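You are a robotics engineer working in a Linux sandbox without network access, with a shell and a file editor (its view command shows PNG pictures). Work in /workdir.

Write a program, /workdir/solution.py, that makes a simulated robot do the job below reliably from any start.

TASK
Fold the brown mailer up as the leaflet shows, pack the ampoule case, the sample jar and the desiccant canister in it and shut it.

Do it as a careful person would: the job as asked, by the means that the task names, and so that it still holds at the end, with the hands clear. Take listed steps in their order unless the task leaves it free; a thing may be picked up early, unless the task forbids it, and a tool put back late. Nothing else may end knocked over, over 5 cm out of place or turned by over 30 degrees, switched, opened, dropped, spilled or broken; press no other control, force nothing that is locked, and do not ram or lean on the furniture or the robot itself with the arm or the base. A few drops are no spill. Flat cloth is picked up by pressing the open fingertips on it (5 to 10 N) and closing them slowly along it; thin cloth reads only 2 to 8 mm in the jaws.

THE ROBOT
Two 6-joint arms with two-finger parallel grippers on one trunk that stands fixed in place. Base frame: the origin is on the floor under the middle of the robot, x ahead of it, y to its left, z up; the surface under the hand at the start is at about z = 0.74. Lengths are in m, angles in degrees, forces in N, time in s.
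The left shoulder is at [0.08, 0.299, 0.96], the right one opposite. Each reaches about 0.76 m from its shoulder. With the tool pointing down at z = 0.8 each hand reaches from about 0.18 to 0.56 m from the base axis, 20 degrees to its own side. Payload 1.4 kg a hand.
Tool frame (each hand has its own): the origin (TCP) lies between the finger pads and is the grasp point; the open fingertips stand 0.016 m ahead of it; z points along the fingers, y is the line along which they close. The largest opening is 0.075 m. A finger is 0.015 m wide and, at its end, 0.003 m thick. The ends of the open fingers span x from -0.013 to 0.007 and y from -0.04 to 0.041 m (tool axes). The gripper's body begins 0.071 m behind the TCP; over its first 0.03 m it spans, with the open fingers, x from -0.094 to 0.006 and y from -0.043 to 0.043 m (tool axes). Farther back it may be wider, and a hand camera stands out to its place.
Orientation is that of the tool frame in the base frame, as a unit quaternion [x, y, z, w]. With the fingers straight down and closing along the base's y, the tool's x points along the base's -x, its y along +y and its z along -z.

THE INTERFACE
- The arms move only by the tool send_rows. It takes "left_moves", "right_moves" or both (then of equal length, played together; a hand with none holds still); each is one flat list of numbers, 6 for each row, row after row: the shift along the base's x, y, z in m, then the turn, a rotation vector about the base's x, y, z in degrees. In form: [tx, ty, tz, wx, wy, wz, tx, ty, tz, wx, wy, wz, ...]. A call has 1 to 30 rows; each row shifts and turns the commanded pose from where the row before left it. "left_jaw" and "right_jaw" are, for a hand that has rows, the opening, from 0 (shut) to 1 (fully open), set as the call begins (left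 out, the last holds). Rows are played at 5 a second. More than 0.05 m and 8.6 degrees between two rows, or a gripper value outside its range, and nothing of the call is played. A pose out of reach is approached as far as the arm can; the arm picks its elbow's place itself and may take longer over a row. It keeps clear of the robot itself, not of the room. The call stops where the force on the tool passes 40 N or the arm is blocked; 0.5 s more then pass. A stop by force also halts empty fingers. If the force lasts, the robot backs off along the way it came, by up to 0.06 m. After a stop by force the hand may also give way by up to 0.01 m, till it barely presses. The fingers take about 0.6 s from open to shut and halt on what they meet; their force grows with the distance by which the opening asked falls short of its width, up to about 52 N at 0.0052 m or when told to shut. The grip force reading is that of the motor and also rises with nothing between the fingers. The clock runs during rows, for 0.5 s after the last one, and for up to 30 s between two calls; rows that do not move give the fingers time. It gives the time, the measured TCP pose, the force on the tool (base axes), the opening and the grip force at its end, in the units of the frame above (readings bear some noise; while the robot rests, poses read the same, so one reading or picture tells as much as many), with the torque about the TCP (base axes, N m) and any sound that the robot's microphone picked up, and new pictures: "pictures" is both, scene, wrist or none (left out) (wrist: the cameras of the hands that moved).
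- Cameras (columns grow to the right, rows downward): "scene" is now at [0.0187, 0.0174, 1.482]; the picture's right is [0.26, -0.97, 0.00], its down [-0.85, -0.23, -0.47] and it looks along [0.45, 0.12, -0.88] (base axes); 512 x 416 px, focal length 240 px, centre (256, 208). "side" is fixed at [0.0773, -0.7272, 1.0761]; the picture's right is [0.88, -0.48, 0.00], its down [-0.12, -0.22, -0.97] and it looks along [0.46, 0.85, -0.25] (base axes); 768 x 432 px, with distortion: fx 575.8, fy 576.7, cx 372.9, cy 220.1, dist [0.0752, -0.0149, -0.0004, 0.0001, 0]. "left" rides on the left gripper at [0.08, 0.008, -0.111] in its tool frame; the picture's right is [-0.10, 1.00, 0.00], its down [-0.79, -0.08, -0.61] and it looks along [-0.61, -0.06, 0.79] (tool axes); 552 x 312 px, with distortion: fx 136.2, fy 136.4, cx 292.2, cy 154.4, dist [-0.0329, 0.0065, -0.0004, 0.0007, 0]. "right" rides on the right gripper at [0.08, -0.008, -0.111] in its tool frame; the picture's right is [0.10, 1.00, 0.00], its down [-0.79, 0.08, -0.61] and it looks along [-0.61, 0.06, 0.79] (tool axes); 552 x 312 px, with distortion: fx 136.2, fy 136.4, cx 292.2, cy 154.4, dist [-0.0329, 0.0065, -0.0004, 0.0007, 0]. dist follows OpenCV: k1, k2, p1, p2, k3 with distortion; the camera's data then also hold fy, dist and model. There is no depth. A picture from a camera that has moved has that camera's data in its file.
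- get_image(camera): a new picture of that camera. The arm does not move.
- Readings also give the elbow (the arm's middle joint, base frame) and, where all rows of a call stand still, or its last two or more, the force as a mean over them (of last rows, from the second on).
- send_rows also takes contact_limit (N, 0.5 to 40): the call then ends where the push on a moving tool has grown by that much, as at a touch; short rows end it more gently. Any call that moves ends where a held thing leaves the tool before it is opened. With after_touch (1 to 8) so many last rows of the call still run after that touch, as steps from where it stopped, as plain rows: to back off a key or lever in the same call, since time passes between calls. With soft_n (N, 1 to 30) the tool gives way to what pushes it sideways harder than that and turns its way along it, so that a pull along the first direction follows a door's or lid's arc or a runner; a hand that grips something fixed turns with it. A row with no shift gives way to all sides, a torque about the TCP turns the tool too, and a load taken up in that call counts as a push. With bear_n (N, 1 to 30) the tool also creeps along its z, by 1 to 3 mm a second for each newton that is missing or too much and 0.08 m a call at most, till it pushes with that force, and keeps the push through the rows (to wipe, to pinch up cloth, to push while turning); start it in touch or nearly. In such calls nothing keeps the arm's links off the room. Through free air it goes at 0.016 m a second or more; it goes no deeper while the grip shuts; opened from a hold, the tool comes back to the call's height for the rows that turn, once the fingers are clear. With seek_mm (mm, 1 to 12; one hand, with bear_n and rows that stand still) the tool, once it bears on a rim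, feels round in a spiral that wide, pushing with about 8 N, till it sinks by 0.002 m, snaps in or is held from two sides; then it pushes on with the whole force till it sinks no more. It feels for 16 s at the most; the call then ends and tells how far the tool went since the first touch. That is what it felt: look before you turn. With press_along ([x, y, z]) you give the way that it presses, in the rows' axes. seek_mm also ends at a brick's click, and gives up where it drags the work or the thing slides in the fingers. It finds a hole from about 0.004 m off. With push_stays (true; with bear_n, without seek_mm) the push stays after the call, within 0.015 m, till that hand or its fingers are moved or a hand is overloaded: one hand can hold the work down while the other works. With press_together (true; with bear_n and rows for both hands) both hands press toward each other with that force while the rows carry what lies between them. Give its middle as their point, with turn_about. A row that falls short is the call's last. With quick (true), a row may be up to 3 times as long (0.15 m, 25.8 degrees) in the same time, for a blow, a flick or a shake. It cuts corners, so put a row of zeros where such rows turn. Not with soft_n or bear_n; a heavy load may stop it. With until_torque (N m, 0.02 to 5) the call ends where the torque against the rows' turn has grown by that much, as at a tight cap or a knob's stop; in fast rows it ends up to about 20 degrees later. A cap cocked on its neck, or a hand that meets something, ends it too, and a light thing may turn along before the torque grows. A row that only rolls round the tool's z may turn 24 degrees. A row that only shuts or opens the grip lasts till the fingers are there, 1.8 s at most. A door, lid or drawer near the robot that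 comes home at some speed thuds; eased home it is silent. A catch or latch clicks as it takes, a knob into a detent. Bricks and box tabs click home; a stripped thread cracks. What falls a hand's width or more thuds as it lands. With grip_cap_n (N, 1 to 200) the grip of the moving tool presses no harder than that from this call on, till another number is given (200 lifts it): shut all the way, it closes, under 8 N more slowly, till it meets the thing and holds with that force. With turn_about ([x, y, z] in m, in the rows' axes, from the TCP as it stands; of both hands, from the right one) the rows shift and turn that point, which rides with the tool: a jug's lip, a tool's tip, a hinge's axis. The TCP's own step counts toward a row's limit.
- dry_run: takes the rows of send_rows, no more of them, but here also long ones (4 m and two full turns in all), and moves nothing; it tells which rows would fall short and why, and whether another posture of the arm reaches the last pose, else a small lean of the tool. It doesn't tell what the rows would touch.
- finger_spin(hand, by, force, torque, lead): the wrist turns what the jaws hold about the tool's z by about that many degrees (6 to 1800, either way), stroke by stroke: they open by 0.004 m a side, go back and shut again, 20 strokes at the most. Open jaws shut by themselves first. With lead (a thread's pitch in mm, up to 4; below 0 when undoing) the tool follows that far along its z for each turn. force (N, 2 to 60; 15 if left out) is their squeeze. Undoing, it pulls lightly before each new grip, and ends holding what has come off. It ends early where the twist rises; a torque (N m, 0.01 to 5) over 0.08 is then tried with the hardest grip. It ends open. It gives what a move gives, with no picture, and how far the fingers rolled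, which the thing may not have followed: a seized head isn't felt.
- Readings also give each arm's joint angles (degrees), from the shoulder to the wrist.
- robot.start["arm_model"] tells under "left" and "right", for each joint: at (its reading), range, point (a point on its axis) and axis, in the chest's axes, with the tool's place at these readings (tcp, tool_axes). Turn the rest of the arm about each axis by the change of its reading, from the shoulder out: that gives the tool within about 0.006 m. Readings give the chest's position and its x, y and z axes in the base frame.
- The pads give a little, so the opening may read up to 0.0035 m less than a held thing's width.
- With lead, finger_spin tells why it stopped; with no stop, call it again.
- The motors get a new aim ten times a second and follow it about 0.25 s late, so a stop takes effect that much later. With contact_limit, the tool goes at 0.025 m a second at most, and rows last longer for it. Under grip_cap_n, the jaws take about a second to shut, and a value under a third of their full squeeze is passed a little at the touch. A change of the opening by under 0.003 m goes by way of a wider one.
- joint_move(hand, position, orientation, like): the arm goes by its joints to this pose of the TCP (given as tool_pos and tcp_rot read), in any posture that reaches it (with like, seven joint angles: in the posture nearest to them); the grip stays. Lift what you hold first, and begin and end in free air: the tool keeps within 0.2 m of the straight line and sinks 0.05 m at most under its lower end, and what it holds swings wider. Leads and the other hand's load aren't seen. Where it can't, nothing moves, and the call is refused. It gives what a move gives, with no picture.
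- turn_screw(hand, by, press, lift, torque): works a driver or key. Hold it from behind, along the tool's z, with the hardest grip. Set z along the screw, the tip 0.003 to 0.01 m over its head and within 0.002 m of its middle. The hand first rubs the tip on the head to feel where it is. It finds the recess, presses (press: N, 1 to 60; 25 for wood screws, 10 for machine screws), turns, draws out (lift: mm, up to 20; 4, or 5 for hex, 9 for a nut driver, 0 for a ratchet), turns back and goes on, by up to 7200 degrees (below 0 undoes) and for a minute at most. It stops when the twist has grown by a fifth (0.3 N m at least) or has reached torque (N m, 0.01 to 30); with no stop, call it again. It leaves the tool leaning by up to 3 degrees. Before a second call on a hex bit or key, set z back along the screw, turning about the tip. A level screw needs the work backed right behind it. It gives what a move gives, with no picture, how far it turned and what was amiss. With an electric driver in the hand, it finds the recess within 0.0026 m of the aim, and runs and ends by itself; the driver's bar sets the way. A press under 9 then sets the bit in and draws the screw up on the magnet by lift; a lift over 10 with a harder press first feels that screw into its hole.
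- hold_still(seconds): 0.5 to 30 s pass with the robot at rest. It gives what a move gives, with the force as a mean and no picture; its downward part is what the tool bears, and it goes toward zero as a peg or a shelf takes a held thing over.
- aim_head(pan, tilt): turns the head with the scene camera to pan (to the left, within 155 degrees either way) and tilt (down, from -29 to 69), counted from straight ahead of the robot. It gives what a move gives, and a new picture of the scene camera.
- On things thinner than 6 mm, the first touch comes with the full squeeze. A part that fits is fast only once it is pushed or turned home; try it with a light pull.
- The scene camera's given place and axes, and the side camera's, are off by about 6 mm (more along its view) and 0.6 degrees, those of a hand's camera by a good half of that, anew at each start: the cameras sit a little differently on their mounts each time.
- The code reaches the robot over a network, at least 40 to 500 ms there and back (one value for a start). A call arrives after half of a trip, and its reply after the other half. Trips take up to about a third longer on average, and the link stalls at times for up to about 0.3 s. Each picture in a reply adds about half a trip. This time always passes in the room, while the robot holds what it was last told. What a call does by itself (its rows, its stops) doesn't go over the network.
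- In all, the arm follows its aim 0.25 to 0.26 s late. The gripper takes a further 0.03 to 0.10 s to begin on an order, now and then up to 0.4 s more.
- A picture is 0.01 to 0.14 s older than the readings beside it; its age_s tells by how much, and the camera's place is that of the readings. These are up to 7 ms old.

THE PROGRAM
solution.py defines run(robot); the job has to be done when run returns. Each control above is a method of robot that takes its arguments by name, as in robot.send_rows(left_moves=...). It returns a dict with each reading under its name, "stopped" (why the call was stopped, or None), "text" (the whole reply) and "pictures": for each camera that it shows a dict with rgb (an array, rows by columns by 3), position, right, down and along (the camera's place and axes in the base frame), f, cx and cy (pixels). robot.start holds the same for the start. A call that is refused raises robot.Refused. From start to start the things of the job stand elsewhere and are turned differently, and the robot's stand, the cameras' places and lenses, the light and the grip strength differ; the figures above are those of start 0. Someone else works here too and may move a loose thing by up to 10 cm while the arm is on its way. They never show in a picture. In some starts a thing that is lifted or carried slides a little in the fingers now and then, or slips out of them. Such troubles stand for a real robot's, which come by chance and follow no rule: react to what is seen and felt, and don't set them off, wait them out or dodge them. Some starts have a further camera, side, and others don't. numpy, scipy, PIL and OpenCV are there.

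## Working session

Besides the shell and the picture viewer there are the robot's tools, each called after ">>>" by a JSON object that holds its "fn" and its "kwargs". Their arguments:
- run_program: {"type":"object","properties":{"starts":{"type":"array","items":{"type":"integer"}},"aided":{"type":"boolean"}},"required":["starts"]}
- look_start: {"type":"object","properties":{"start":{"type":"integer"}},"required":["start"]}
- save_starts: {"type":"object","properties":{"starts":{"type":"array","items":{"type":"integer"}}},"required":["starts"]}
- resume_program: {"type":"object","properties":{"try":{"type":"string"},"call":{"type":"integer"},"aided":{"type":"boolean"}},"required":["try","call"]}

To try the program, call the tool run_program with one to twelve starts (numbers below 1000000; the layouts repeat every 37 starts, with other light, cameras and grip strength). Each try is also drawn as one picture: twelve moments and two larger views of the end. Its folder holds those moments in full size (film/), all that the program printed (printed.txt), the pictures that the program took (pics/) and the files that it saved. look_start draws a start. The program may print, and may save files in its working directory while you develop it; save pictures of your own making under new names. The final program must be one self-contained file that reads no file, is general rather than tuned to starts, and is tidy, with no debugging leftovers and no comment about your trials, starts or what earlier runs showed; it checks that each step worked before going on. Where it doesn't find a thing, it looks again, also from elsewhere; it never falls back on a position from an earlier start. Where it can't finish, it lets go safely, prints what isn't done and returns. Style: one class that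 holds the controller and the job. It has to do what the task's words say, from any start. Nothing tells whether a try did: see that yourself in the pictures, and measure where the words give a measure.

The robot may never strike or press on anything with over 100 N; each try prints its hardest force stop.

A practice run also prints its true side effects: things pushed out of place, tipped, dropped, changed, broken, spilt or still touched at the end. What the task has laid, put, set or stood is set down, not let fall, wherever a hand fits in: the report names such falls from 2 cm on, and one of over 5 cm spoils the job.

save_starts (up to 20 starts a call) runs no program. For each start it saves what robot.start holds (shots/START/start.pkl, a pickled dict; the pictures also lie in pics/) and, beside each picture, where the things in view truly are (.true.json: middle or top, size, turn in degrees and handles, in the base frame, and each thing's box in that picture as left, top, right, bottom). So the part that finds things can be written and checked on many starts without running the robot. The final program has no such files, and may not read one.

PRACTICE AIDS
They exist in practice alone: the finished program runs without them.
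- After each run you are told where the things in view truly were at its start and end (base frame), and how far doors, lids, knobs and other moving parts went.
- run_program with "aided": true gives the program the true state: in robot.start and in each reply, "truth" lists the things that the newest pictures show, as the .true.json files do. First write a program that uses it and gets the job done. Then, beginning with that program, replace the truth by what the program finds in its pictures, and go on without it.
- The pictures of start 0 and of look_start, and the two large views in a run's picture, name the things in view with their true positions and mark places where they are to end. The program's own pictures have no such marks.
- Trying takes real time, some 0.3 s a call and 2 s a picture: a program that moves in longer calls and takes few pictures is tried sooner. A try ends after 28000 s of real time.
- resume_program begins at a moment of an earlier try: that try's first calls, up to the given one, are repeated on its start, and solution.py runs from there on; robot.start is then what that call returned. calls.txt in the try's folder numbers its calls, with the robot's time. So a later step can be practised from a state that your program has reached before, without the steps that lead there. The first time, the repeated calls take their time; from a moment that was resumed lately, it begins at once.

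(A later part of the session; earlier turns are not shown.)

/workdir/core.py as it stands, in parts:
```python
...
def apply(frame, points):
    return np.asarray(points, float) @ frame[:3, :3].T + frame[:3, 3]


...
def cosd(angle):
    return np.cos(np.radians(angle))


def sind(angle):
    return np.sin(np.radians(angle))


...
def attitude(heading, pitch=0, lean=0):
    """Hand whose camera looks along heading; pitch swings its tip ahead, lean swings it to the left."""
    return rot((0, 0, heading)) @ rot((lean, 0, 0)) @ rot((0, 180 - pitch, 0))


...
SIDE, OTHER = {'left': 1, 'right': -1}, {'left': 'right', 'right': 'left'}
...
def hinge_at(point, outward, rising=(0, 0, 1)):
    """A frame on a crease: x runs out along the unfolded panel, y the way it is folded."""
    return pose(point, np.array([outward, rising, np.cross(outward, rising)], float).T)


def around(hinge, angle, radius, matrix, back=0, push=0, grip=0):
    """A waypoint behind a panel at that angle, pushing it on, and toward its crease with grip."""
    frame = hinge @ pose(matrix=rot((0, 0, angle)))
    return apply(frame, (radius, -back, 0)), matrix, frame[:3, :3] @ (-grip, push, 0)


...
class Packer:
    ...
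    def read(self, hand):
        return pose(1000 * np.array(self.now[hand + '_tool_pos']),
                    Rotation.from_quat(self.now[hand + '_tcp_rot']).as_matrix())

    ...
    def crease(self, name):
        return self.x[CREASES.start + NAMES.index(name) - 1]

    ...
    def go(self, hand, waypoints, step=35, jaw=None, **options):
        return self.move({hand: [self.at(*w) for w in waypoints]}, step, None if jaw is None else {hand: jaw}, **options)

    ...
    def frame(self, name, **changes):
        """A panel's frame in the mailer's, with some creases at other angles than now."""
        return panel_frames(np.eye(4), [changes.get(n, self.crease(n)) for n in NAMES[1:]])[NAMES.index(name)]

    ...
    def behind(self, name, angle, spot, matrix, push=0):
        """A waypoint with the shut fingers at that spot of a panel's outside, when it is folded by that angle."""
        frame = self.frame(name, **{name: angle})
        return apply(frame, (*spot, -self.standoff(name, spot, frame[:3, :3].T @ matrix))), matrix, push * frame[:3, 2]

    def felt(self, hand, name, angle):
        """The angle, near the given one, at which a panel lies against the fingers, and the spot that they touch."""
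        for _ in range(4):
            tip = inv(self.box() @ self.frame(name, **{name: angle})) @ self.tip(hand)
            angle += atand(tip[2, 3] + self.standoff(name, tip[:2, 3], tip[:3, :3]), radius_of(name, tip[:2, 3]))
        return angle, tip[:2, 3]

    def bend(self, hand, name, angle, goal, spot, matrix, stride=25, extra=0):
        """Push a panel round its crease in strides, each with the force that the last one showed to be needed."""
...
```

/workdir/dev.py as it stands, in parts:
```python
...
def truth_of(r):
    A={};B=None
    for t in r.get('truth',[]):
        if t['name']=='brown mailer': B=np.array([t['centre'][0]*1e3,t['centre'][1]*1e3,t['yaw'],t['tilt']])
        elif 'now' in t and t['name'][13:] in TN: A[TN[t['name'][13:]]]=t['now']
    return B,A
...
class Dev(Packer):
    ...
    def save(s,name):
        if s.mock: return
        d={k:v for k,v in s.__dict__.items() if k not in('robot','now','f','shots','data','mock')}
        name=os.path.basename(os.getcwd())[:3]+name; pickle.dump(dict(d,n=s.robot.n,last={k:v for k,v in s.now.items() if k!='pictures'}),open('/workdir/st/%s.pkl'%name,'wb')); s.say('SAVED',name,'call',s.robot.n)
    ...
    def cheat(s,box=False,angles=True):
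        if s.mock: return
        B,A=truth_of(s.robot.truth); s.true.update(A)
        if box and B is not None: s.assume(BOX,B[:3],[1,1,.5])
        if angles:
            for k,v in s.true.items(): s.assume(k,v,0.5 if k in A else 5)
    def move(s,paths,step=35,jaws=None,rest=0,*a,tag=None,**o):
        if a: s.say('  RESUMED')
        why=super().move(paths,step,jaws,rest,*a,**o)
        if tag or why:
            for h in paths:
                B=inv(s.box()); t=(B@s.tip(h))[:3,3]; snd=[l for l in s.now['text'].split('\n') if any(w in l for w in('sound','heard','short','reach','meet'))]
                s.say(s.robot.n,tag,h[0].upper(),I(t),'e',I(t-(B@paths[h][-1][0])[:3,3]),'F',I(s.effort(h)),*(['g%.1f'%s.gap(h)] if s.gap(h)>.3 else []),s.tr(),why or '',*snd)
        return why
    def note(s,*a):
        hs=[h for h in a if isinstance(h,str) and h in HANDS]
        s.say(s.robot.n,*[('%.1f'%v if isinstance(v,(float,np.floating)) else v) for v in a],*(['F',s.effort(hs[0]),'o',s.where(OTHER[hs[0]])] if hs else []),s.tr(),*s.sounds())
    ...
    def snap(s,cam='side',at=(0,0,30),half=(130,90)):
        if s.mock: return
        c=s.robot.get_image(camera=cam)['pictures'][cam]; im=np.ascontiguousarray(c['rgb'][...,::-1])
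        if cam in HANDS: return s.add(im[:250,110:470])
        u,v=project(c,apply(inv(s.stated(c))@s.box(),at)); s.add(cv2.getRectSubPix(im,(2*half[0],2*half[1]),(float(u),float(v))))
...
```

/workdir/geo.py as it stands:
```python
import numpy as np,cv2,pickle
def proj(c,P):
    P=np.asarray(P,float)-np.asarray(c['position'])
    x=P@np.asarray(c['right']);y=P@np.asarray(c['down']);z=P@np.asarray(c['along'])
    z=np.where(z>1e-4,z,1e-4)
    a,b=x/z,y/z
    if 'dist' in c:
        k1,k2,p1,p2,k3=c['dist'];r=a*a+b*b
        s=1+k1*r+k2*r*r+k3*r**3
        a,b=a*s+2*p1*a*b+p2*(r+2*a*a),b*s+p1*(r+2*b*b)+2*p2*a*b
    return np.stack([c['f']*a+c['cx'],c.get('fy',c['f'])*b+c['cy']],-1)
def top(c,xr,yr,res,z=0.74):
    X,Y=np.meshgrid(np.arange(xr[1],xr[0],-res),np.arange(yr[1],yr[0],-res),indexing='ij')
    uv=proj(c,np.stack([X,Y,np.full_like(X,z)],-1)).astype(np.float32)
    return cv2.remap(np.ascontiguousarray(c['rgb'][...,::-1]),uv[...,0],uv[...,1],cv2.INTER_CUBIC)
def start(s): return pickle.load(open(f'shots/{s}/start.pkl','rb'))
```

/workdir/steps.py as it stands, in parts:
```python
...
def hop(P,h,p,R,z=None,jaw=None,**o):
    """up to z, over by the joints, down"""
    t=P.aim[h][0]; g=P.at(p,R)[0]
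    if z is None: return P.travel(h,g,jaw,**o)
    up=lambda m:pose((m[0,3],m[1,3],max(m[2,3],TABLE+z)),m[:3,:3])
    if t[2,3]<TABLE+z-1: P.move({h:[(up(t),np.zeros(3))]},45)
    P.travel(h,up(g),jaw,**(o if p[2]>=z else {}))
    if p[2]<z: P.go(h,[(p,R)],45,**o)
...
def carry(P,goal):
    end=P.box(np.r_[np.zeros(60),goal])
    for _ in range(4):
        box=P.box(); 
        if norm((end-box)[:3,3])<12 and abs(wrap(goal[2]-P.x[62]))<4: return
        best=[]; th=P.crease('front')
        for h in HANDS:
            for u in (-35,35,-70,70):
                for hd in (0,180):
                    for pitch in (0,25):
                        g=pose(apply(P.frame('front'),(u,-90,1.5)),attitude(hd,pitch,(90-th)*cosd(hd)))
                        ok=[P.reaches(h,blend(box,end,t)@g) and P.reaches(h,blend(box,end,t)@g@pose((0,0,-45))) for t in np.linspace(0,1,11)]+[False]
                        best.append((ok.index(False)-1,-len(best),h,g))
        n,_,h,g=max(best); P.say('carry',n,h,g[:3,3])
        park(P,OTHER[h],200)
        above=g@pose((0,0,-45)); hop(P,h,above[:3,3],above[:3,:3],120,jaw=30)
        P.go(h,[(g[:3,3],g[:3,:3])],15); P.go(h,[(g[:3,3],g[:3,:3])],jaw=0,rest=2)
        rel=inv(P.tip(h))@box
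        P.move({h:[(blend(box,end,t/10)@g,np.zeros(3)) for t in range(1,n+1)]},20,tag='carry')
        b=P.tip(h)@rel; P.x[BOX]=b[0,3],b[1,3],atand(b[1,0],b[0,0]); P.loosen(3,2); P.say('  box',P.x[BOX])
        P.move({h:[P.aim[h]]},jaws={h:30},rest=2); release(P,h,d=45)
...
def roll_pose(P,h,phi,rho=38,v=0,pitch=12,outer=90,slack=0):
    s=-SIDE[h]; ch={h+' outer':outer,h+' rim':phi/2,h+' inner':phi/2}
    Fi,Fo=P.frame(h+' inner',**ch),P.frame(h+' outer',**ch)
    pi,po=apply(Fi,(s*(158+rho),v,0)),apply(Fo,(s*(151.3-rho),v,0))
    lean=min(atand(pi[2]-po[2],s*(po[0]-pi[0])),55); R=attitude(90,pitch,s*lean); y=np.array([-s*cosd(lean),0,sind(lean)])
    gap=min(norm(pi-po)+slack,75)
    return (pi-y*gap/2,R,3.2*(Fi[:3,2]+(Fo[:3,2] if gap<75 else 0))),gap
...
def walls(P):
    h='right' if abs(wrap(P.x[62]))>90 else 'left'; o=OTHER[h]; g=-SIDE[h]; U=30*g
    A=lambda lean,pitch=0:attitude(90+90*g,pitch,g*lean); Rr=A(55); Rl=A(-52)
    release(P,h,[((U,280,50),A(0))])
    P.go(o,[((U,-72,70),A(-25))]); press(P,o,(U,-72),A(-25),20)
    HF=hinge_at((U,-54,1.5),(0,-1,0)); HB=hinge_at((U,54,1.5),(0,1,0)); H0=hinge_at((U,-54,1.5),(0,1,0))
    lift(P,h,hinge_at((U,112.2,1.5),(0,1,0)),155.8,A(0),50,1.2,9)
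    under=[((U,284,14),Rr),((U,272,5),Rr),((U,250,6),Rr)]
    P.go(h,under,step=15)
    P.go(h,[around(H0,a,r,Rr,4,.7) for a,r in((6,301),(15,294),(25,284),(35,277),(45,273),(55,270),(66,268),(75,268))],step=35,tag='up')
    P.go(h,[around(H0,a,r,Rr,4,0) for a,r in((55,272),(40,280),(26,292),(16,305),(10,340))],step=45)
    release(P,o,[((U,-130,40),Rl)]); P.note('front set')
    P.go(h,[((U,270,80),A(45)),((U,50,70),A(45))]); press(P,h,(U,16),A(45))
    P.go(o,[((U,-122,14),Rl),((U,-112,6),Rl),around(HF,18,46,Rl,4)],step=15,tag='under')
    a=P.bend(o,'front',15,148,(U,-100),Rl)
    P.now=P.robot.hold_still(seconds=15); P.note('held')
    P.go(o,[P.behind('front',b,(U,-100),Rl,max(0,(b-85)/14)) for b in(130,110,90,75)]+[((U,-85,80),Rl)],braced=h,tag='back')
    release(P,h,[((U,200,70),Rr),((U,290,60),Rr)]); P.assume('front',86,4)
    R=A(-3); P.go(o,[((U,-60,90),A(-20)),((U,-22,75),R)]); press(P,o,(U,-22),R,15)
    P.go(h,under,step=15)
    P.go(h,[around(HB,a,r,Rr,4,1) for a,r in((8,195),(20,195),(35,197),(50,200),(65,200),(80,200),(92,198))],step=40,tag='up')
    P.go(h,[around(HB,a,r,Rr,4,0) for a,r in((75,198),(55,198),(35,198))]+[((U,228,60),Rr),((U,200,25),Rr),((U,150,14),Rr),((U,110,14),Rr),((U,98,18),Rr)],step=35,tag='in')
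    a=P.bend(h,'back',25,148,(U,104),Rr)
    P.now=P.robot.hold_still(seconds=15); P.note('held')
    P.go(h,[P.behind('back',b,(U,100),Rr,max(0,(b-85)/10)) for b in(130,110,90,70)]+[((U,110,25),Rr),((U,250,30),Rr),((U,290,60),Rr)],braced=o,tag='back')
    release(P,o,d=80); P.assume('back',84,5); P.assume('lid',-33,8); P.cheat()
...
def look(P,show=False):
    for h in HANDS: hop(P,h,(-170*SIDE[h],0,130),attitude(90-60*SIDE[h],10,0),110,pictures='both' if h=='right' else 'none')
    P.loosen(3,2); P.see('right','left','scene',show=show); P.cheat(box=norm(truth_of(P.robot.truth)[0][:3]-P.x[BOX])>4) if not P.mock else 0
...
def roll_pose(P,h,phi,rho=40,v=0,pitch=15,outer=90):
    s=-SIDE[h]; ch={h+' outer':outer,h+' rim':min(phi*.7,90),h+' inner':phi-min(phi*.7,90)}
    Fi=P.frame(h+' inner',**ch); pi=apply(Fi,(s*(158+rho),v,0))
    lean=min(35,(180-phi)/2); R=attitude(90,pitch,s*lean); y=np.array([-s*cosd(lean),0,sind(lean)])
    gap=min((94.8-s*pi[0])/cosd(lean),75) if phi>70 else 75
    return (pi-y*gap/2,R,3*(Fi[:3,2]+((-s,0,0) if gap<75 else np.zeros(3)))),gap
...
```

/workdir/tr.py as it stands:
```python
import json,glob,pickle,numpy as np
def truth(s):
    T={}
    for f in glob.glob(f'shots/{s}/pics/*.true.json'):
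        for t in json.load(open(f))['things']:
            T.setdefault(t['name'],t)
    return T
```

View /workdir/v/last.png

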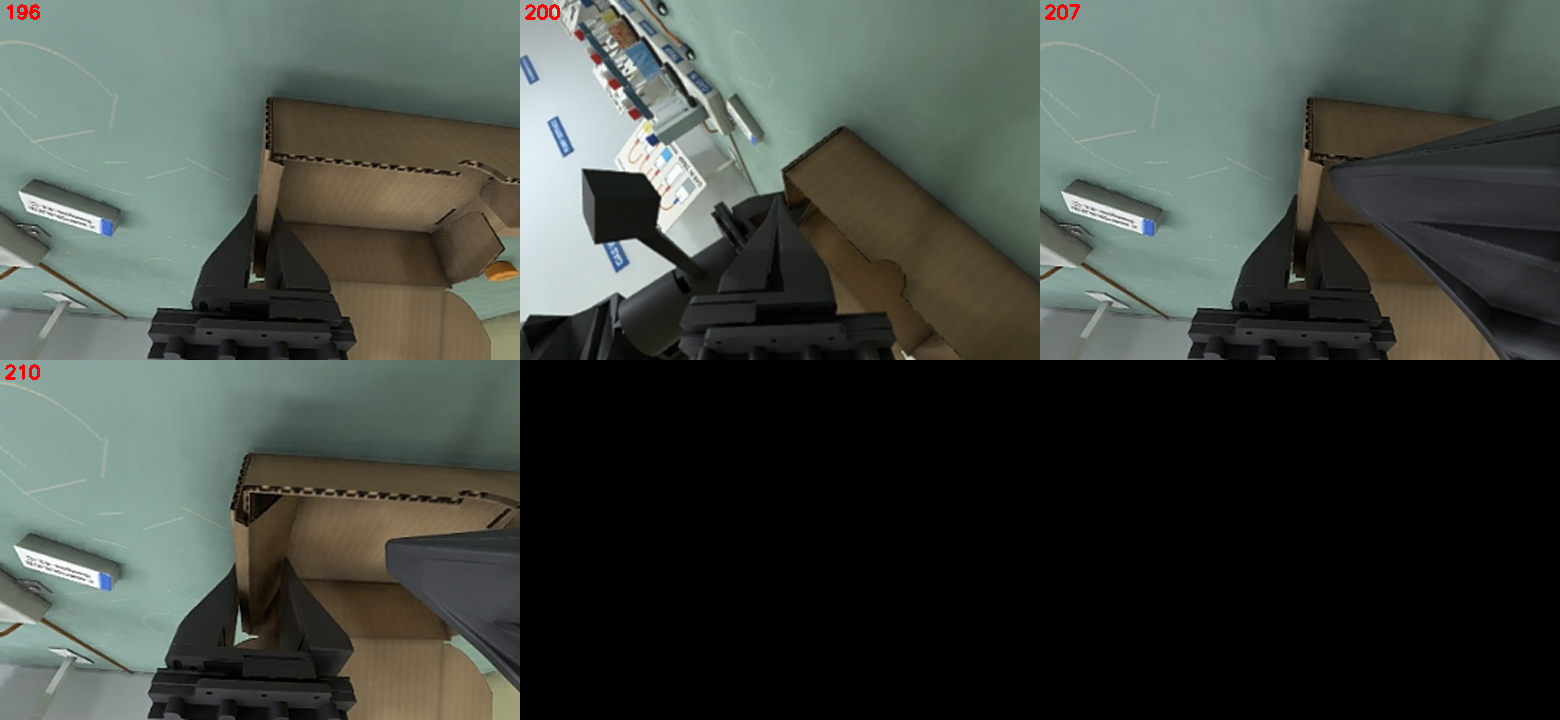

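```bash
cd /workdir; python - <<'E'
import pickle,numpy as np,collections,re
from dev import truth_of
C=collections.Counter()
for run in('034','035','036','037','038'):
  L=pickle.load(open('runs/%s_start36/log.pkl'%run,'rb'))
  for n,k,r in L:
    for l in r['text'].split('\n'): C[re.sub(r'[-\d.]+','#',l)[:70]]+=1
print(C.most_common()); print(L[-2][2].keys())
for run in('035','036','038'):
  L=pickle.load(open('runs/%s_start36/log.pkl'%run,'rb')); print(run)
  print([ (A.get('back'),A.get('front')) for A in [truth_of(r)[1] for n,k,r in L if r.get('truth')]][-34:])
print([t for t in L[-2][2]['truth'] if 'right inner' in t['name'] or t['name']=='brown mailer' or 'wall top' in t['name']])
E
```

```text
[('time: #', 170), ('left_tool_pos: [#, #, #]', 170), ('left_tcp_rot: [#, #, #, #]', 170), ('left_force: [#, #, #]', 170), ('left_wrist_torque: [#, #, #]', 170), ('left_finger_gap: #', 170), ('left_finger_force: #', 170), ('left_joint angles: [#, #, #, #, #, #, #]', 170), ('left_elbow: [#, #, #]', 170), ('right_tool_pos: [#, #, #]', 170), ('right_tcp_rot: [#, #, #, #]', 170), ('right_force: [#, #, #]', 170), ('right_wrist_torque: [#, #, #]', 170), ('right_finger_gap: #', 170), ('right_finger_force: #', 170), ('right_joint angles: [#, #, #, #, #, #, #]', 170), ('right_elbow: [#, #, #]', 170), ('chest position: [#, #, #]', 170), ('chest axes: [[#, #, #], [#, #, #], [#, #, #]]', 170), ('head pan, tilt: [#, #]', 170), ('stops so far: #, the hardest at # N', 170), ("right joints allow a turn about the tool's z of: [#, #]", 106), ("left joints allow a turn about the tool's z of: [#, #]", 99), ('left_mean force: [#, #, #]', 41), ('right_mean force: [#, #, #]', 41), ('taken', 22), ('stopped in row # (right hand): the held thing left the tool; the comma', 4), ('stopped in row # (left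 hand): the arm was blocked; the commanded pose ', 3), ('stopped in row # (right hand): the force on the tool passed its limit ', 1)]
dict_keys(['stopped', 'text', 'time', 'left_tool_pos', 'left_tcp_rot', 'left_force', 'left_mean force', 'left_wrist_torque', 'left_finger_gap', 'left_finger_force', 'left_joint angles', 'left_elbow', 'right_tool_pos', 'right_tcp_rot', 'right_force', 'right_mean force', 'right_wrist_torque', 'right_finger_gap', 'right_finger_force', 'right_joint angles', 'right_elbow', "right joints allow a turn about the tool's z of", 'chest position', 'chest axes', 'head pan, tilt', 'stops so far', 'truth', 'pictures'])
035
[(73.3, 89.3), (73.0, 89.2), (92.6, 89.8), (86.1, 92.5), (76.8, 89.5), (None, 89.5), (None, 89.5), (None, 89.5), (76.7, 89.5), (76.7, 89.5), (None, 89.9), (None, 89.9), (None, 89.9), (None, 89.9), (None, 89.9), (None, 89.9), (76.8, 90.0), (77.0, 90.1), (77.0, 90.1), (77.0, 90.1), (76.9, 90.1), (77.1, 90.1), (77.1, 90.1), (77.5, 90.0), (77.8, 90.1), (78.1, 90.1), (78.8, 90.2), (79.1, 90.2), (79.3, 90.2), (79.7, 90.2), (79.7, 90.2), (79.9, 90.3), (80.0, 90.3), (80.0, 90.3)]
036
[(80.0, 90.4), (80.0, 90.8), (80.2, 90.5), (80.4, 90.5), (80.5, 90.5), (80.7, 90.5), (80.7, 90.5), (80.8, 90.6), (80.9, 90.3), (80.9, 90.5), (80.9, 90.4), (80.9, 90.3), (81.0, 90.3), (81.0, 90.3), (81.0, 90.3), (81.1, 90.3), (81.2, 90.3), (81.3, 90.4), (81.3, 90.4), (81.3, 90.2), (81.0, 81.1), (81.0, 81.1)]
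038
[(78.6, 91.5), (79.3, 91.5), (79.7, 91.5), (80.0, 91.5), (80.2, 91.5), (80.3, 91.5), (80.4, 91.5), (80.6, 91.5), (80.6, 91.5), (80.7, None), (80.7, None), (80.8, None), (80.8, None), (80.9, None), (80.9, None), (80.9, None), (80.9, 91.4), (80.9, 91.4), (81.0, 91.4), (81.0, 91.4), (81.0, 91.4), (81.0, 91.4), (81.0, 91.4), (81.0, 91.4), (81.1, 91.4), (81.1, 91.4), (81.1, 91.4), (81.1, 91.4), (81.1, 91.5), (81.1, 91.5), (81.1, 91.5), (81.1, 91.5), (81.0, 81.0), (81.0, 81.0)]
[{'name': 'brown mailer', 'centre': [0.409, 0.011, 0.742], 'size': [0.186, 0.108, 0.003], 'yaw': -86.0, 'tilt': 0, 'foot_top_z': [0.74, 0.744]}, {'name': 'brown mailer right inner wall', 'centre': [0.414, -0.065, 0.779], 'handles': [[0.413, -0.056, 0.761]], 'moves': 'turns', 'axis': [-1.0, -0.06, 0.0], 'pivot': [0.415, -0.078, 0.805], 'now': 100.9, 'shut_open': [90.0, 0.0]}, {'name': 'brown mailer right wall top', 'centre': [0.415, -0.08, 0.803], 'moves': 'turns', 'axis': [-1.0, -0.06, 0.0], 'pivot': [0.415, -0.083, 0.801], 'now': 53.7, 'shut_open': [90.0, 0.0]}]
```

```bash
cd /workdir; cat > exp.py <<'E'
from steps import *
STATE='/workdir/st/035q1.pkl'
def roll2(P,h,phi,rho,lean,v=0,pitch=20,drag=0):
    s=-SIDE[h]; Fi=P.frame(h+' inner',**{h+' outer':90,h+' rim':88,h+' inner':phi-88}); pi=apply(Fi,(s*(158+rho),v,0))
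    R=attitude(90,pitch,s*lean); y=np.array([-s*cosd(lean),0,sind(lean)]); gap=(94.8-s*pi[0])/cosd(lean); f=min(118/rho,10)
    return (pi-y*gap/2,R,f*Fi[:3,2]+(-s*f*cosd(180-phi)*.8,0,0)+drag*f*s*Fi[:3,0]),gap
def main(P):
    P.card=False; h='right'; o='left'
    s=-SIDE[h]; a0=P.crease(h+' outer'); H=hinge_at((93.3*s,0,1.5),(s,0,0)); L=attitude(90,15,28*s)
    p=around(H,a0-14,118,L,4); hop(P,h,p[0]+(15*s,0,30),L,110,jaw=0)
    P.go(h,[(p[0]+(15*s,0,0),L),p]+[around(H,a,r,L,4,1.3) for a,r in((a0,110),(65,104),(80,104),(90,104))],step=25,tag='up',braced=o)
    w,g=roll_pose(P,h,0); y=w[1][:,1]*np.sign(w[1][2,1])
    for gap in(30,75): P.go(h,[(w[0]+y*(75-gap-3)/2,w[1],w[2]/2)],jaw=gap,step=15,braced=o)
    P.go(h,[roll_pose(P,h,a)[0] for a in(20,40,60,70)],step=15,tag='roll70',braced=o)
    R=attitude(90,20,30); y=np.array([-cosd(30),0,sind(30)])
    for u,z,g,f in((65,66,55,4),(76,64,40,8),(82,62,30,12),(83,62,30,22)):
        P.go(h,[(np.array([u,0,z])-y*g/2,R,(0,0,-f))],jaw=g,step=10,rest=2,tag='press%d'%f)
    P.now=P.robot.hold_still(seconds=5); P.note('held'); P.snap(h)
    for phi,rho,lean in((100,10,30),(115,15,28),(130,20,25),(145,26,18),(160,32,10),(172,38,5),(180,44,0)):
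        w,g=roll2(P,h,phi,rho,lean,drag=.9); P.go(h,[w],jaw=g-1,step=6,rest=1,tag='roll%d'%phi)
    P.snap(h); P.go(h,[w[:2]+((0,0,-12),)],jaw=0,rest=3,grip_cap_n=10,tag='squeeze'); P.go(h,[w[:2]],jaw=30,rest=3,tag='let'); P.snap(h)
E
python mock.py 36 | head -40; sed -i "s/for w in('sound','heard','short','reach','meet'))/for w in('sound','heard','short','reach','meet','click','micro'))/g" dev.py
```

```text
roll180 arms=38
squeeze arms=38
let arms=38
time 31
```

>>> {"fn": "resume_program", "kwargs": {"try": "035_start36", "call": 163, "aided": true}}

```text
start 36: the program ran to its end; ended at 356 s after 26 calls; force stops 0; side effects: sample box front is still touched; sample box right inner is still touched; picture: runs/039_start36/film.png
truly, at the start (base frame, m): brown mailer middle [0.416, 0.098, 0.741], turned -179.0 degrees; ampoule case middle [0.468, -0.249, 0.749], turned -117.0 degrees; brown mailer inside top [0.416, 0.094, 0.743], turned -179.0 degrees; sample jar middle [0.409, 0.336, 0.752], turned 157.0 degrees; desiccant canister middle [0.53, 0.244, 0.748], turned 15.0 degrees; brown mailer right lid wing middle [0.314, -0.068, 0.741], turned to 0.0 degrees (shut 90.0, open 0.0); brown mailer lid middle [0.417, -0.067, 0.741], turned to -0.0 degrees (shut 90.0, open 0.0); brown mailer tuck flap middle [0.418, -0.144, 0.741], turned to -0.0 degrees (shut 90.0, open 0.0); brown mailer right back ear middle [0.303, 0.015, 0.741], turned to 0.0 degrees (shut 90.0, open 0.0); brown mailer back wall middle [0.416, 0.015, 0.741], turned to -0.0 degrees (shut 90.0, open 0.0); brown mailer right front ear middle [0.301, 0.178, 0.741], turned to -0.0 degrees (shut 90.0, open 0.0); brown mailer right outer wall middle [0.293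, 0.097, 0.741], turned to -0.0 degrees (shut 90.0, open 0.0); brown mailer right wall top middle [0.261, 0.096, 0.741], turned to -0.0 degrees (shut 90.0, open 0.0); brown mailer right inner wall middle [0.229, 0.096, 0.741], turned to -0.0 degrees (shut 90.0, open 0.0); brown mailer left lid wing middle [0.52, -0.066, 0.741], turned to 0.0 degrees (shut 90.0, open 0.0); brown mailer front wall middle [0.415, 0.18, 0.741], turned to 0.0 degrees (shut 90.0, open 0.0)
truly, at the end (base frame, m): brown mailer middle [0.404, 0.013, 0.742], turned -90.0 degrees; ampoule case middle [0.468, -0.244, 0.749], turned -116.0 degrees; brown mailer inside top [0.408, 0.013, 0.743], turned -90.0 degrees; sample jar middle [0.409, 0.336, 0.752], turned 157.0 degrees; desiccant canister middle [0.509, 0.263, 0.748], turned -14.0 degrees; brown mailer right outer wall middle [0.405, -0.08, 0.771], turned to 89.0 degrees (shut 90.0, open 0.0); brown mailer right inner wall middle [0.405, -0.066, 0.776], turned to 104.8 degrees (shut 90.0, open 0.0); brown mailer right front ear middle [0.375, -0.077, 0.769], turned to 89.5 degrees (shut 90.0, open 0.0); brown mailer right wall top middle [0.405, -0.078, 0.802], turned to 56.9 degrees (shut 90.0, open 0.0); brown mailer left front ear middle [0.373, 0.102, 0.769], turned to 91.5 degrees (shut 90.0, open 0.0); brown mailer right back ear middle [0.44, -0.077, 0.773], turned to 89.3 degrees (shut 90.0, open 0.0); brown mailer front wall middle [0.35, 0.013, 0.77], turned to 90.3 degrees (shut 90.0, open 0.0); brown mailer left back ear middle [0.439, 0.099, 0.772], turned to 101.2 degrees (shut 90.0, open 0.0); brown mailer left outer wall middle [0.403, 0.136, 0.742], turned to 0.8 degrees (shut 90.0, open 0.0); brown mailer back wall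 middle [0.463, 0.014, 0.77], turned to 81.1 degrees (shut 90.0, open 0.0); brown mailer left wall top middle [0.403, 0.168, 0.742], turned to -0.0 degrees (shut 90.0, open 0.0)
truly, parts that move: brown mailer right lid wing turns from 90 (shut) to 0 (open) degrees: 0 at the start, 0 to 0 on the way, 0 at the end; brown mailer lid turns from 90 (shut) to 0 (open) degrees: -0 at the start, -0 to -0 on the way, -0 at the end; brown mailer tuck flap turns from 90 (shut) to 0 (open) degrees: -0 at the start, -0 to -0 on the way, -0 at the end; brown mailer right back ear turns from 90 (shut) to 0 (open) degrees: 0 at the start, 0 to 100.7 on the way, 89.3 at the end; brown mailer back wall turns from 90 (shut) to 0 (open) degrees: -0 at the start, -0 to 81.1 on the way, 81.1 at the end; brown mailer right front ear turns from 90 (shut) to 0 (open) degrees: -0 at the start, -0 to 90.6 on the way, 89.5 at the end; brown mailer right outer wall turns from 90 (shut) to 0 (open) degrees: -0 at the start, -0 to 90.5 on the way, 89 at the end; brown mailer right wall top turns from 90 (shut) to 0 (open) degrees: -0 at the start, -0 to 76.1 on the way, 56.9 at the end
```

```bash
cd /workdir; cat v/last.txt
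```

```text
167 up R 99,-4,101 e 2,-4,-4 F -1,0,3 back=77 Rinn=3 Rout=86 Rrim=4 M=405,16,-89/0 
170 roll70 R 90,-7,48 e 8,-7,-10 F -2,0,-1 g74.5 Rbe=96 Rinn=17 Rout=90 Rrim=64 
171 press4 R 86,-5,49 e -3,-5,-3 F 2,0,-3 g54.9 Rbe=101 Rinn=18 Rout=87 Rrim=76 
172 press8 R 89,-5,46 e -5,-5,-8 F 3,-1,-5 g40.2 Rbe=87 Rinn=60 Rout=83 Rrim=56 
173 press12 R 93,-9,34 e -2,-9,-21 F 7,-4,-3 g30.4 Rbe=89 Rinn=98 Rout=89 Rrim=54 M=404,15,-89/0 
174 press22 R 92,-11,31 e -4,-11,-23 F 9,-5,-12 g30.8 Rinn=97 Rrim=57 
175 held back=78 Rinn=94 Rrim=61 M=404,14,-90/0
177 roll100 R 88,-12,34 e 2,-12,-20 F -3,-4,-1 g22.4 Rinn=95 Rrim=62 M=404,13,-90/0 
178 roll115 R 87,-22,25 e 4,-22,-24 F -1,-2,1 g24.9 Rinn=98 Rrim=61 
179 roll130 R 88,-24,20 e 5,-24,-22 F -1,0,-1 g26.0 back=79 Rrim=60 
180 roll145 R 89,-23,17 e 6,-23,-18 F 0,1,-1 g24.7 Rinn=102 Rrim=59 
  RESUMED
183 roll160 R 91,-20,13 e 7,-20,-15 F 0,1,-1 g19.8 back=80 Rinn=108 Rrim=60 
184 roll172 R 93,-19,12 e 6,-19,-9 F 0,2,-3 g14.5 Rbe=90 Rfe=90 Rinn=113 Rout=90 
185 roll180 R 95,-19,12 e 5,-19,-4 F 0,4,-4 g9.2 back=81 Rinn=118 Rrim=61 
187 squeeze R 93,-18,11 e 3,-18,-5 F 0,3,-14 g9.2 Rinn=117 Rrim=62 
188 let R 88,-7,8 e -2,-7,-8 F 1,0,3 g30.0 Rbe=89 Rinn=105 Rout=89 Rrim=57 
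```

```bash
cd /workdir; cut -c1-170 runs/030_start36/out.txt | grep -E "bend|held|back |front" | head -40; echo; cut -c1-170 runs/028_start36/out.txt | grep -E "swing|held|back" | tail -22
```

```text
10 lift R 36,195,107 e 6,-20,-11 F -1,-2,-1 back=-2 front=1 lid=4 M=415,98,-179/1 
13 lift R 30,224,109 e 0,9,-9 F 1,-8,-2 back=5 front=0 lid=39 tuck=6 M=415,98,-179/0 
16 up R 29,19,262 e -1,0,3 F -1,-2,0 back=14 front=50 lid=35 Rout=3 tuck=2 M=415,118,-179/50 
19 front set back=0 front=16 lid=13 Rout=0 tuck=1 M=415,98,-180/0
23 bend 50 52 [29 97] 4.2 back=46 lid=18 M=416,99,-179/2
24 bend 77 63 [29 93] 7.9 back=57 M=416,99,-179/1
25 bend 88 94 [29 95] 4.6 back=88 M=416,99,-179/3
26 bend 119 115 [30 90] 5.4 back=113 lid=17 M=416,99,-179/0
27 bend 140 130 [30 91] 10.2 back=128 lid=-3 Rout=0 tuck=-1
28 bend 155 142 [29 92] 16.3 back=140 Lbe=-9 lid=-18 Rbe=-9 tuck=-2
29 bend 167 146 [29 93] 25.7 back=144 Lbe=-20 lid=-23 Rbe=-20 tuck=-3
30 bend 167 148 [29 93] 27.1 back=145 Lbe=-24 lid=-25 Rbe=-24 tuck=-2
31 bend 167 148 [30 93] 26.7 back=146 Lbe=-26 Rbe=-26
32 bend 167 149 [29 93] 27.2 Lbe=-27 lid=-26 Rbe=-27 tuck=-1
33 held back=147 Lbe=-28 lid=-27 Rbe=-28 M=415,99,-179/0
35 back R 32,287,58 e 2,-3,-2 F 0,0,0 back=86 lid=-6 Rbe=-13 M=415,98,-179/0 stopped in row 16 (right hand): the arm was blocked; the commanded pose is now the measured o
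40 bend 40 61 [  31 -100] 0.0 tuck=0 M=419,139,174/4
41 bend 86 96 [  34 -102] -0.6 M=420,140,174/4
42 bend 121 124 [ 33 -99] 1.8 M=420,141,174/4
43 bend 149 161 [ 34 -93] 0.2 back=105 M=420,141,174/3
44 held 
45 back L 29,-88,77 e -1,-3,-3 F 0,2,0 back=106 M=420,141,174/1 
51 None L -39,-123,24 e -4,-34,13 F 0,0,0 g30.0 back=85 front=15 lid=-3 M=419,132,172/9 stopped in row 3 (left hand): the arm was blocked (hand on something outside); the
52 None L -37,-110,17 e -2,-21,6 F 0,0,0 back=82 front=16 lid=-4 M=418,130,172/0 stopped in row 3 (left hand): the arm was blocked; the commanded pose is now the measured
53 carry L 12,-73,16 e -2,-4,4 F -2,3,0 back=80 front=14 M=400,104,-173/0 
Traceback (most recent call last):

16 up R [ 30.6 179.1 156.8] e [ 0.6  3.9 -0.3] F [-1.  -3.   0.4] g0.0 M415,99,-179/13 back=11 front=13 lid=32 Rout=2 tuck=2 
18 up R [ 28.3  51.5 250.6] e [-1.7  1.4  2.2] F [ 0.7 -0.6  0.3] g0.0 M415,113,-179/43 back=14 front=43 lid=36 Rout=4 tuck=2 
25 swing left 34.1 32.4 51.0 0.2 4.6 F [-0.6  5.3  2.4] o [32.2 13.9  5.5] M415,98,-180/0 front=34 lid=14
26 swing left 54.4 49.4 48.7 1.3 4.6 F [-0.4  6.3  1.8] o [31.6 13.5  6. ] M415,98,-180/0 front=50 lid=14
27 swing left 71.4 71.8 45.0 1.2 4.6 F [-0.3  5.3  2.5] o [31.8 13.1  6.3] M415,98,-180/0 front=70 lid=14
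28 swing left 93.8 96.4 43.6 -0.3 4.6 F [-0.1  4.5  0.9] o [31.7 13.2  6.3] M415,98,-180/0 front=93 lid=14
29 swing left 118.4 120.6 43.7 -1.5 4.6 F [ 0.1  2.8 -0.6] o [31.8 14.2  5.7] M415,98,-180/0 front=115 lid=14
30 swing left 136 135.4 44.7 -1.1 4.6 F [-0.5  2.6 -2.4] o [32.6 14.4  5. ] M415,98,-180/0 front=130 lid=14
31 held M415,98,-180/0 front=132 lid=14
32 back L [ 28.7 -86.1  78.9] e [-1.3 -1.1 -1.1] F [-0.4  0.7 -0.2] g0.0 M415,98,-180/0 front=78 lid=14 
37 up R [ 30.4  53.5 199.8] e [0.4 2.4 0.3] F [ 0.6 -1.   0.1] g0.0 M415,98,-180/0 back=60 front=78 lid=40 tuck=3 
38 in R [29.8 95.5 15.4] e [-0.2  3.5 -0.6] F [-0.5 -2.2 -0.2] g0.0 M415,99,-179/0 back=36 front=78 lid=23 tuck=1 
39 swing right 45.7 48.7 42.7 0.1 4.8 F [-0.3 -2.8  4.3] o [ 32.7 -20.8   5.2] M415,99,-179/0 back=47 front=78 lid=18 tuck=1
40 swing right 70.7 62.5 41.2 1.9 4.8 F [-0.2 -6.4  2.1] o [ 32.7 -20.9   5.2] M415,99,-179/0 back=60 front=78 lid=18 tuck=1
41 swing right 84.5 85.5 39.7 0.4 4.8 F [ 0.3 -5.1  2.3] o [ 32.5 -20.8   5.5] M415,99,-179/0 back=83 front=78 lid=18 tuck=1
42 swing right 107.5 98.6 39.6 4.3 4.8 F [-1.  -9.  -1.7] o [ 32.2 -22.    5.3] M415,99,-179/0 back=94 front=78 lid=4
43 swing right 120.6 116.2 40.3 6.2 4.8 F [ -0.6 -10.1  -4.5] o [ 32.6 -21.8   5.2] M415,99,-179/0 back=111 front=78 lid=-20 tuck=-1
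44 swing right 138.2 134.7 41.2 9.2 4.8 F [ -1.3 -10.8  -9. ] o [ 32.4 -22.2   5.3] M415,99,-179/0 back=129 front=78 lid=-43 tuck=-3
45 swing right 140 141.4 41.6 9.7 4.8 F [ -0.1  -9.6 -11. ] o [ 32.6 -21.5   5.3] M415,99,-179/0 back=136 front=78 Lbe=-2 lid=-51 Rbe=-2 tuck=-3
47 held M415,99,-179/0 back=137 front=78 Lbe=-5 lid=-53 Rbe=-5 tuck=-3
48 back R [ 26.6 281.1  52.4] e [-3.4  1.1  2.4] F [-0.9 -1.2 -1. ] g0.0 M415,99,-179/0 back=76 front=78 lid=-28 Rbe=-1 
49 free L [ 33.7 -21.8  80.4] e [3.7 0.2 0.4] F [-0.4 -0.5  0.2] g0.0 M415,99,-179/0 back=76 front=78 lid=-28 Rbe=-1 tuck=-1 
```

```bash
cd /workdir; python - <<'E'
s=open('steps.py').read()
s=s.replace("""    a=P.bend(o,'front',15,148,(U,-100),Rl)
    P.now=P.robot.hold_still(seconds=15); P.note('held')
""","""    a=P.bend(o,'front',15,130,(U,-103),Rl); crush(P,o,'front',(U,-105),Rl,15)
""").replace("""    a=P.bend(h,'back',25,148,(U,104),Rr)
    P.now=P.robot.hold_still(seconds=15); P.note('held')
""","""    a=P.bend(h,'back',25,130,(U,106),Rr); crush(P,h,'back',(U,108),Rr,30,26)
""")
s+='''def crush(P,h,name,spot,R,t,f=22):
    P.go(h,[P.behind(name,a,spot,R,k) for a,k in((140,10),(147,f))],step=15,braced=OTHER[h],tag='crush')
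    for _ in range(t//15): P.now=P.robot.hold_still(seconds=15); P.note('held',*P.felt(h,name,147))
'''
open('steps.py','w').write(s)
E
cat > exp.py <<'E'
from steps import *
STATE='/workdir/st/a0.pkl'
def main(P):
    walls(P); P.save('a2'); look(P); carry(P,(405,70,-90)); look(P); P.save('b0'); P.snap('scene',half=(80,55))
E
python mock.py 36 | cut -c1-150 | head -40
```

```text
crush arms=36
back arms=39
[('r', array([30., 48., 53.]))] cmd=11
[('r', array([30., 25., 45.]))] arms=33 cmd=4
[('r', array([30., 21., 41.]))] arms=30 cmd=7
crush arms=22 cmd=10
back arms=25 cmd=10
[('l', array([-170.,   -0.,  130.]))] lreach=-53 llim=-2
[('r', array([170.,   0., 130.]))] arms=-12 cmd=-4
[('r', array([170.,   0., 200.]))] arms=6 rlim=18
[('r', array([132., 406., 200.]))] arms=40
[('l', array([-70., -60., 120.]))] lreach=-51 llim=-1
carry llim=18
[('l', array([-70., -57.,  37.]))] llim=18
[('l', array([-70., -57.,  82.]))] llim=18
[('l', array([-70., -57., 110.]))] llim=19
time 122
```

```bash
cd /workdir; sed -i 's/hop(P,h,above\[:3,3\],above\[:3,:3\],120,jaw=30)/hop(P,h,above[:3,3],above[:3,:3],80,jaw=30)/; s/ok=\[P.reaches(h,blend(box,end,t)@g) and P.reaches(h,blend(box,end,t)@g@pose((0,0,-45)))/ok=[P.reaches(h,blend(box,end,t)@g) and P.reaches(h,blend(box,end,t)@g@pose((0,0,-50)),20)/' steps.py
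cat > exp.py <<'E'
from steps import *
STATE='/workdir/st/a0.pkl'
def main(P):
    walls(P); P.save('a2'); P.cheat(box=True); carry(P,(405,70,-90)); look(P); P.save('b0'); P.snap('scene',half=(80,55))
E
python mock.py 36 | cut -c1-150 | tail -n +8 | head -40; cat out.txt | grep carry
```

```text
carry llim=18
[('l', array([-70., -57.,  37.]))] llim=18
[('l', array([-70., -57.,  82.]))] llim=18
[('l', array([-70., -57., 110.]))] llim=19
time 104
carry 10 left [-70.  -56.5  37.4]
```

>>> {"fn": "resume_program", "kwargs": {"try": "015_start36", "call": 5, "aided": true}}

```text
start 36: the program ran to its end; ended at 175 s after 64 calls; force stops 0; side effects: sample box right inner is still touched; picture: runs/040_start36/film.png
truly, at the start (base frame, m): brown mailer middle [0.416, 0.098, 0.741], turned -179.0 degrees; ampoule case middle [0.468, -0.249, 0.749], turned -117.0 degrees; brown mailer inside top [0.416, 0.094, 0.743], turned -179.0 degrees; sample jar middle [0.409, 0.336, 0.752], turned 157.0 degrees; desiccant canister middle [0.53, 0.244, 0.748], turned 15.0 degrees; brown mailer right lid wing middle [0.314, -0.068, 0.741], turned to 0.0 degrees (shut 90.0, open 0.0); brown mailer lid middle [0.417, -0.067, 0.741], turned to -0.0 degrees (shut 90.0, open 0.0); brown mailer tuck flap middle [0.418, -0.144, 0.741], turned to -0.0 degrees (shut 90.0, open 0.0); brown mailer right back ear middle [0.303, 0.015, 0.741], turned to 0.0 degrees (shut 90.0, open 0.0); brown mailer back wall middle [0.416, 0.015, 0.741], turned to -0.0 degrees (shut 90.0, open 0.0); brown mailer right front ear middle [0.301, 0.178, 0.741], turned to -0.0 degrees (shut 90.0, open 0.0); brown mailer right outer wall middle [0.293, 0.097, 0.741], turned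 to -0.0 degrees (shut 90.0, open 0.0); brown mailer right wall top middle [0.261, 0.096, 0.741], turned to -0.0 degrees (shut 90.0, open 0.0); brown mailer right inner wall middle [0.229, 0.096, 0.741], turned to -0.0 degrees (shut 90.0, open 0.0); brown mailer left lid wing middle [0.52, -0.066, 0.741], turned to 0.0 degrees (shut 90.0, open 0.0); brown mailer front wall middle [0.415, 0.18, 0.741], turned to 0.0 degrees (shut 90.0, open 0.0)
truly, at the end (base frame, m): brown mailer middle [0.334, 0.262, 0.781], turned -180.0 degrees; ampoule case middle [0.468, -0.242, 0.749], turned -116.0 degrees; brown mailer inside top [0.334, 0.258, 0.78], turned -180.0 degrees; sample jar middle [0.408, 0.343, 0.752], turned 150.0 degrees; desiccant canister middle [0.525, 0.323, 0.748], turned -32.0 degrees; brown mailer left front ear middle [0.435, 0.3, 0.854], turned to -43.4 degrees (shut 90.0, open 0.0); brown mailer front wall middle [0.329, 0.287, 0.836], turned to 92.6 degrees (shut 90.0, open 0.0); brown mailer left outer wall middle [0.456, 0.262, 0.792], turned to 0.2 degrees (shut 90.0, open 0.0); brown mailer left wall top middle [0.488, 0.262, 0.794], turned to 0.0 degrees (shut 90.0, open 0.0); brown mailer left back ear middle [0.445, 0.189, 0.764], turned to -34.3 degrees (shut 90.0, open 0.0); brown mailer back wall middle [0.335, 0.195, 0.766], turned to 73.5 degrees (shut 90.0, open 0.0); brown mailer left inner wall middle [0.52, 0.262, 0.797], turned to -0.1 degrees (shut 90.0, open 0.0); brown mailer left lid wing middle [0.437, 0.12, 0.781], turned to -0.0 degrees (shut 90.0, open 0.0); brown mailer lid middle [0.335, 0.121, 0.773], turned to -48.2 degrees (shut 90.0, open 0.0); brown mailer right front ear middle [0.222, 0.3, 0.836], turned to -43.6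 degrees (shut 90.0, open 0.0); brown mailer tuck flap middle [0.336, 0.045, 0.756], turned to -1.3 degrees (shut 90.0, open 0.0)
truly, parts that move: brown mailer right lid wing turns from 90 (shut) to 0 (open) degrees: 0 at the start, 0 to 0 on the way, -0 at the end; brown mailer lid turns from 90 (shut) to 0 (open) degrees: -0 at the start, -81.1 to 40.9 on the way, -48.2 at the end; brown mailer tuck flap turns from 90 (shut) to 0 (open) degrees: -0 at the start, -3 to 6.1 on the way, -1.3 at the end; brown mailer right back ear turns from 90 (shut) to 0 (open) degrees: 0 at the start, -77.4 to 0.8 on the way, -41.6 at the end; brown mailer back wall turns from 90 (shut) to 0 (open) degrees: -0 at the start, -1.5 to 160.7 on the way, 73.5 at the end; brown mailer right front ear turns from 90 (shut) to 0 (open) degrees: -0 at the start, -76.7 to 0.1 on the way, -43.6 at the end; brown mailer right outer wall turns from 90 (shut) to 0 (open) degrees: -0 at the start, -2.3 to 3.2 on the way, -2 at the end; brown mailer right wall top turns from 90 (shut) to 0 (open) degrees: -0 at the start, -0 to 0.1 on the way, -0 at the end
```

```bash
cd /workdir; grep -v " bend " v/last.txt | cut -c1-190; grep " bend " v/last.txt | cut -c1-90
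```

```text
9 push R 31,269,1 e 1,-1,1 F 0,-9,-3 M=416,98,-179/0 
10 lift R 36,197,105 e 6,-18,-13 F -1,-2,1 back=-2 front=1 lid=4 M=416,98,-179/1 
    52.22090593693673 -22.787411742672987
11 off R 31,282,28 e 1,-1,-2 F 0,0,1  
12 push R 32,270,0 e 2,0,0 F 0,-9,-2  
13 lift R 30,222,110 e 0,8,-9 F 1,-8,-2 back=5 front=0 lid=40 tuck=6 M=416,98,-179/0 
    45.72161685890191 -2.308286598125079
14 off R 32,286,24 e 2,3,-1 F 0,-1,1 back=0 lid=15 tuck=1 
16 up R 28,19,262 e -2,0,2 F -1,-2,0 back=14 front=50 lid=36 Rout=3 tuck=2 M=415,117,-179/50 
18 front set front=16 lid=14 Rout=0 tuck=1 M=415,98,-180/0
21 under L 33,-99,8 e 3,0,-4 F 1,-1,1 back=0 front=21 
27 crush L 32,-14,28 e 2,-1,-3 F 1,12,-19 front=147 Lfe=-27 lid=13 Rbe=1 Rfe=-27 Rout=1 M=415,96,-180/0 
28 held 163.3 [  32.  -102.5] front=160 Lfe=-77 Rfe=-77
29 back L 31,-88,79 e 1,-3,-1 F 0,1,0 front=96 Lfe=-44 Rfe=-44 
34 up R 30,52,198 e 0,1,-2 F 0,-1,0 back=61 front=94 lid=41 tuck=3 
35 in R 28,101,20 e -2,3,2 F 0,-2,0 back=35 lid=23 tuck=1 M=415,96,-179/0 
42 crush R 30,14,31 e 0,4,-2 F 1,-16,-24 back=146 Lbe=-23 lid=-62 Rbe=-23 tuck=-2 M=415,97,-179/0 
43 held 161.5 [ 30.3 102.5] back=160 Lbe=-77 lid=-81 Rbe=-77 tuck=-1 M=415,97,-180/0
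44 held 161.8 [ 30.6 102.7] back=161 M=414,97,-180/0
45 back R 34,288,57 e 4,-2,-3 F 0,1,1 back=91 lid=-46 Rbe=-44 
SAVED 040a2 call 46
carry 10 right [ 35.  -52.4  37.5]
50 None R 48,-46,86 e -6,4,6 F 0,0,0 g29.8 back=121 Lbe=-44 lid=-47 M=350,242,-177/0 out of reach right hand out of reach, approached as far as the arm can: row 13 (row 13: the arm would mee
51 None R 48,-46,86 e -6,4,8 F 0,0,0 g29.8  out of reach right hand out of reach, approached as far as the arm can: row 1 (row 1: the arm would meet the other arm; short by 0.016 m and 2.0 d
54 carry R 70,68,22 e 9,6,-16 F 3,5,12 back=92 lid=-44 M=347,276,173/0 
  box [392.7  64.7 -89.8]
carry 10 left [-35.  -52.4  37.5]
62 carry L -42,-41,37 e -1,-1,0 F 0,0,1 back=74 Lbe=-35 lid=-48 Rbe=-42 Rout=-2 M=335,261,179/37 
  box [406.7  72.2 -89.8]
  see right 343 15 370,55,-73
  see left 301 3 379,53,-70
  see scene 336 2 379,53,-70
SAVED 040b0 call 68
22 bend 40 45 [ 32 -99] 2.7 front=44
23 bend 70 58 [ 31 -97] 5.3 front=56
24 bend 83 80 [ 31 -97] 5.3 front=78
25 bend 105 106 [ 31 -97] 3.9 front=103
26 bend 131 134 [ 32 -98] 1.6 front=132
36 bend 50 49 [ 29 105] 3.5 back=48 lid=19
37 bend 74 65 [ 29 102] 5.1 back=65
38 bend 90 86 [ 29 100] 5.0 back=86 lid=16
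39 bend 111 106 [29 99] 8.0 back=106 lid=-11 tuck=0
40 bend 131 126 [ 29 100] 11.3 back=127 front=93 lid=-38 Rbe=0 Rout=0 tuck=-3
41 bend 132 134 [ 29 101] 10.7 back=135 Lbe=-1 lid=-48 Rbe=-1
```

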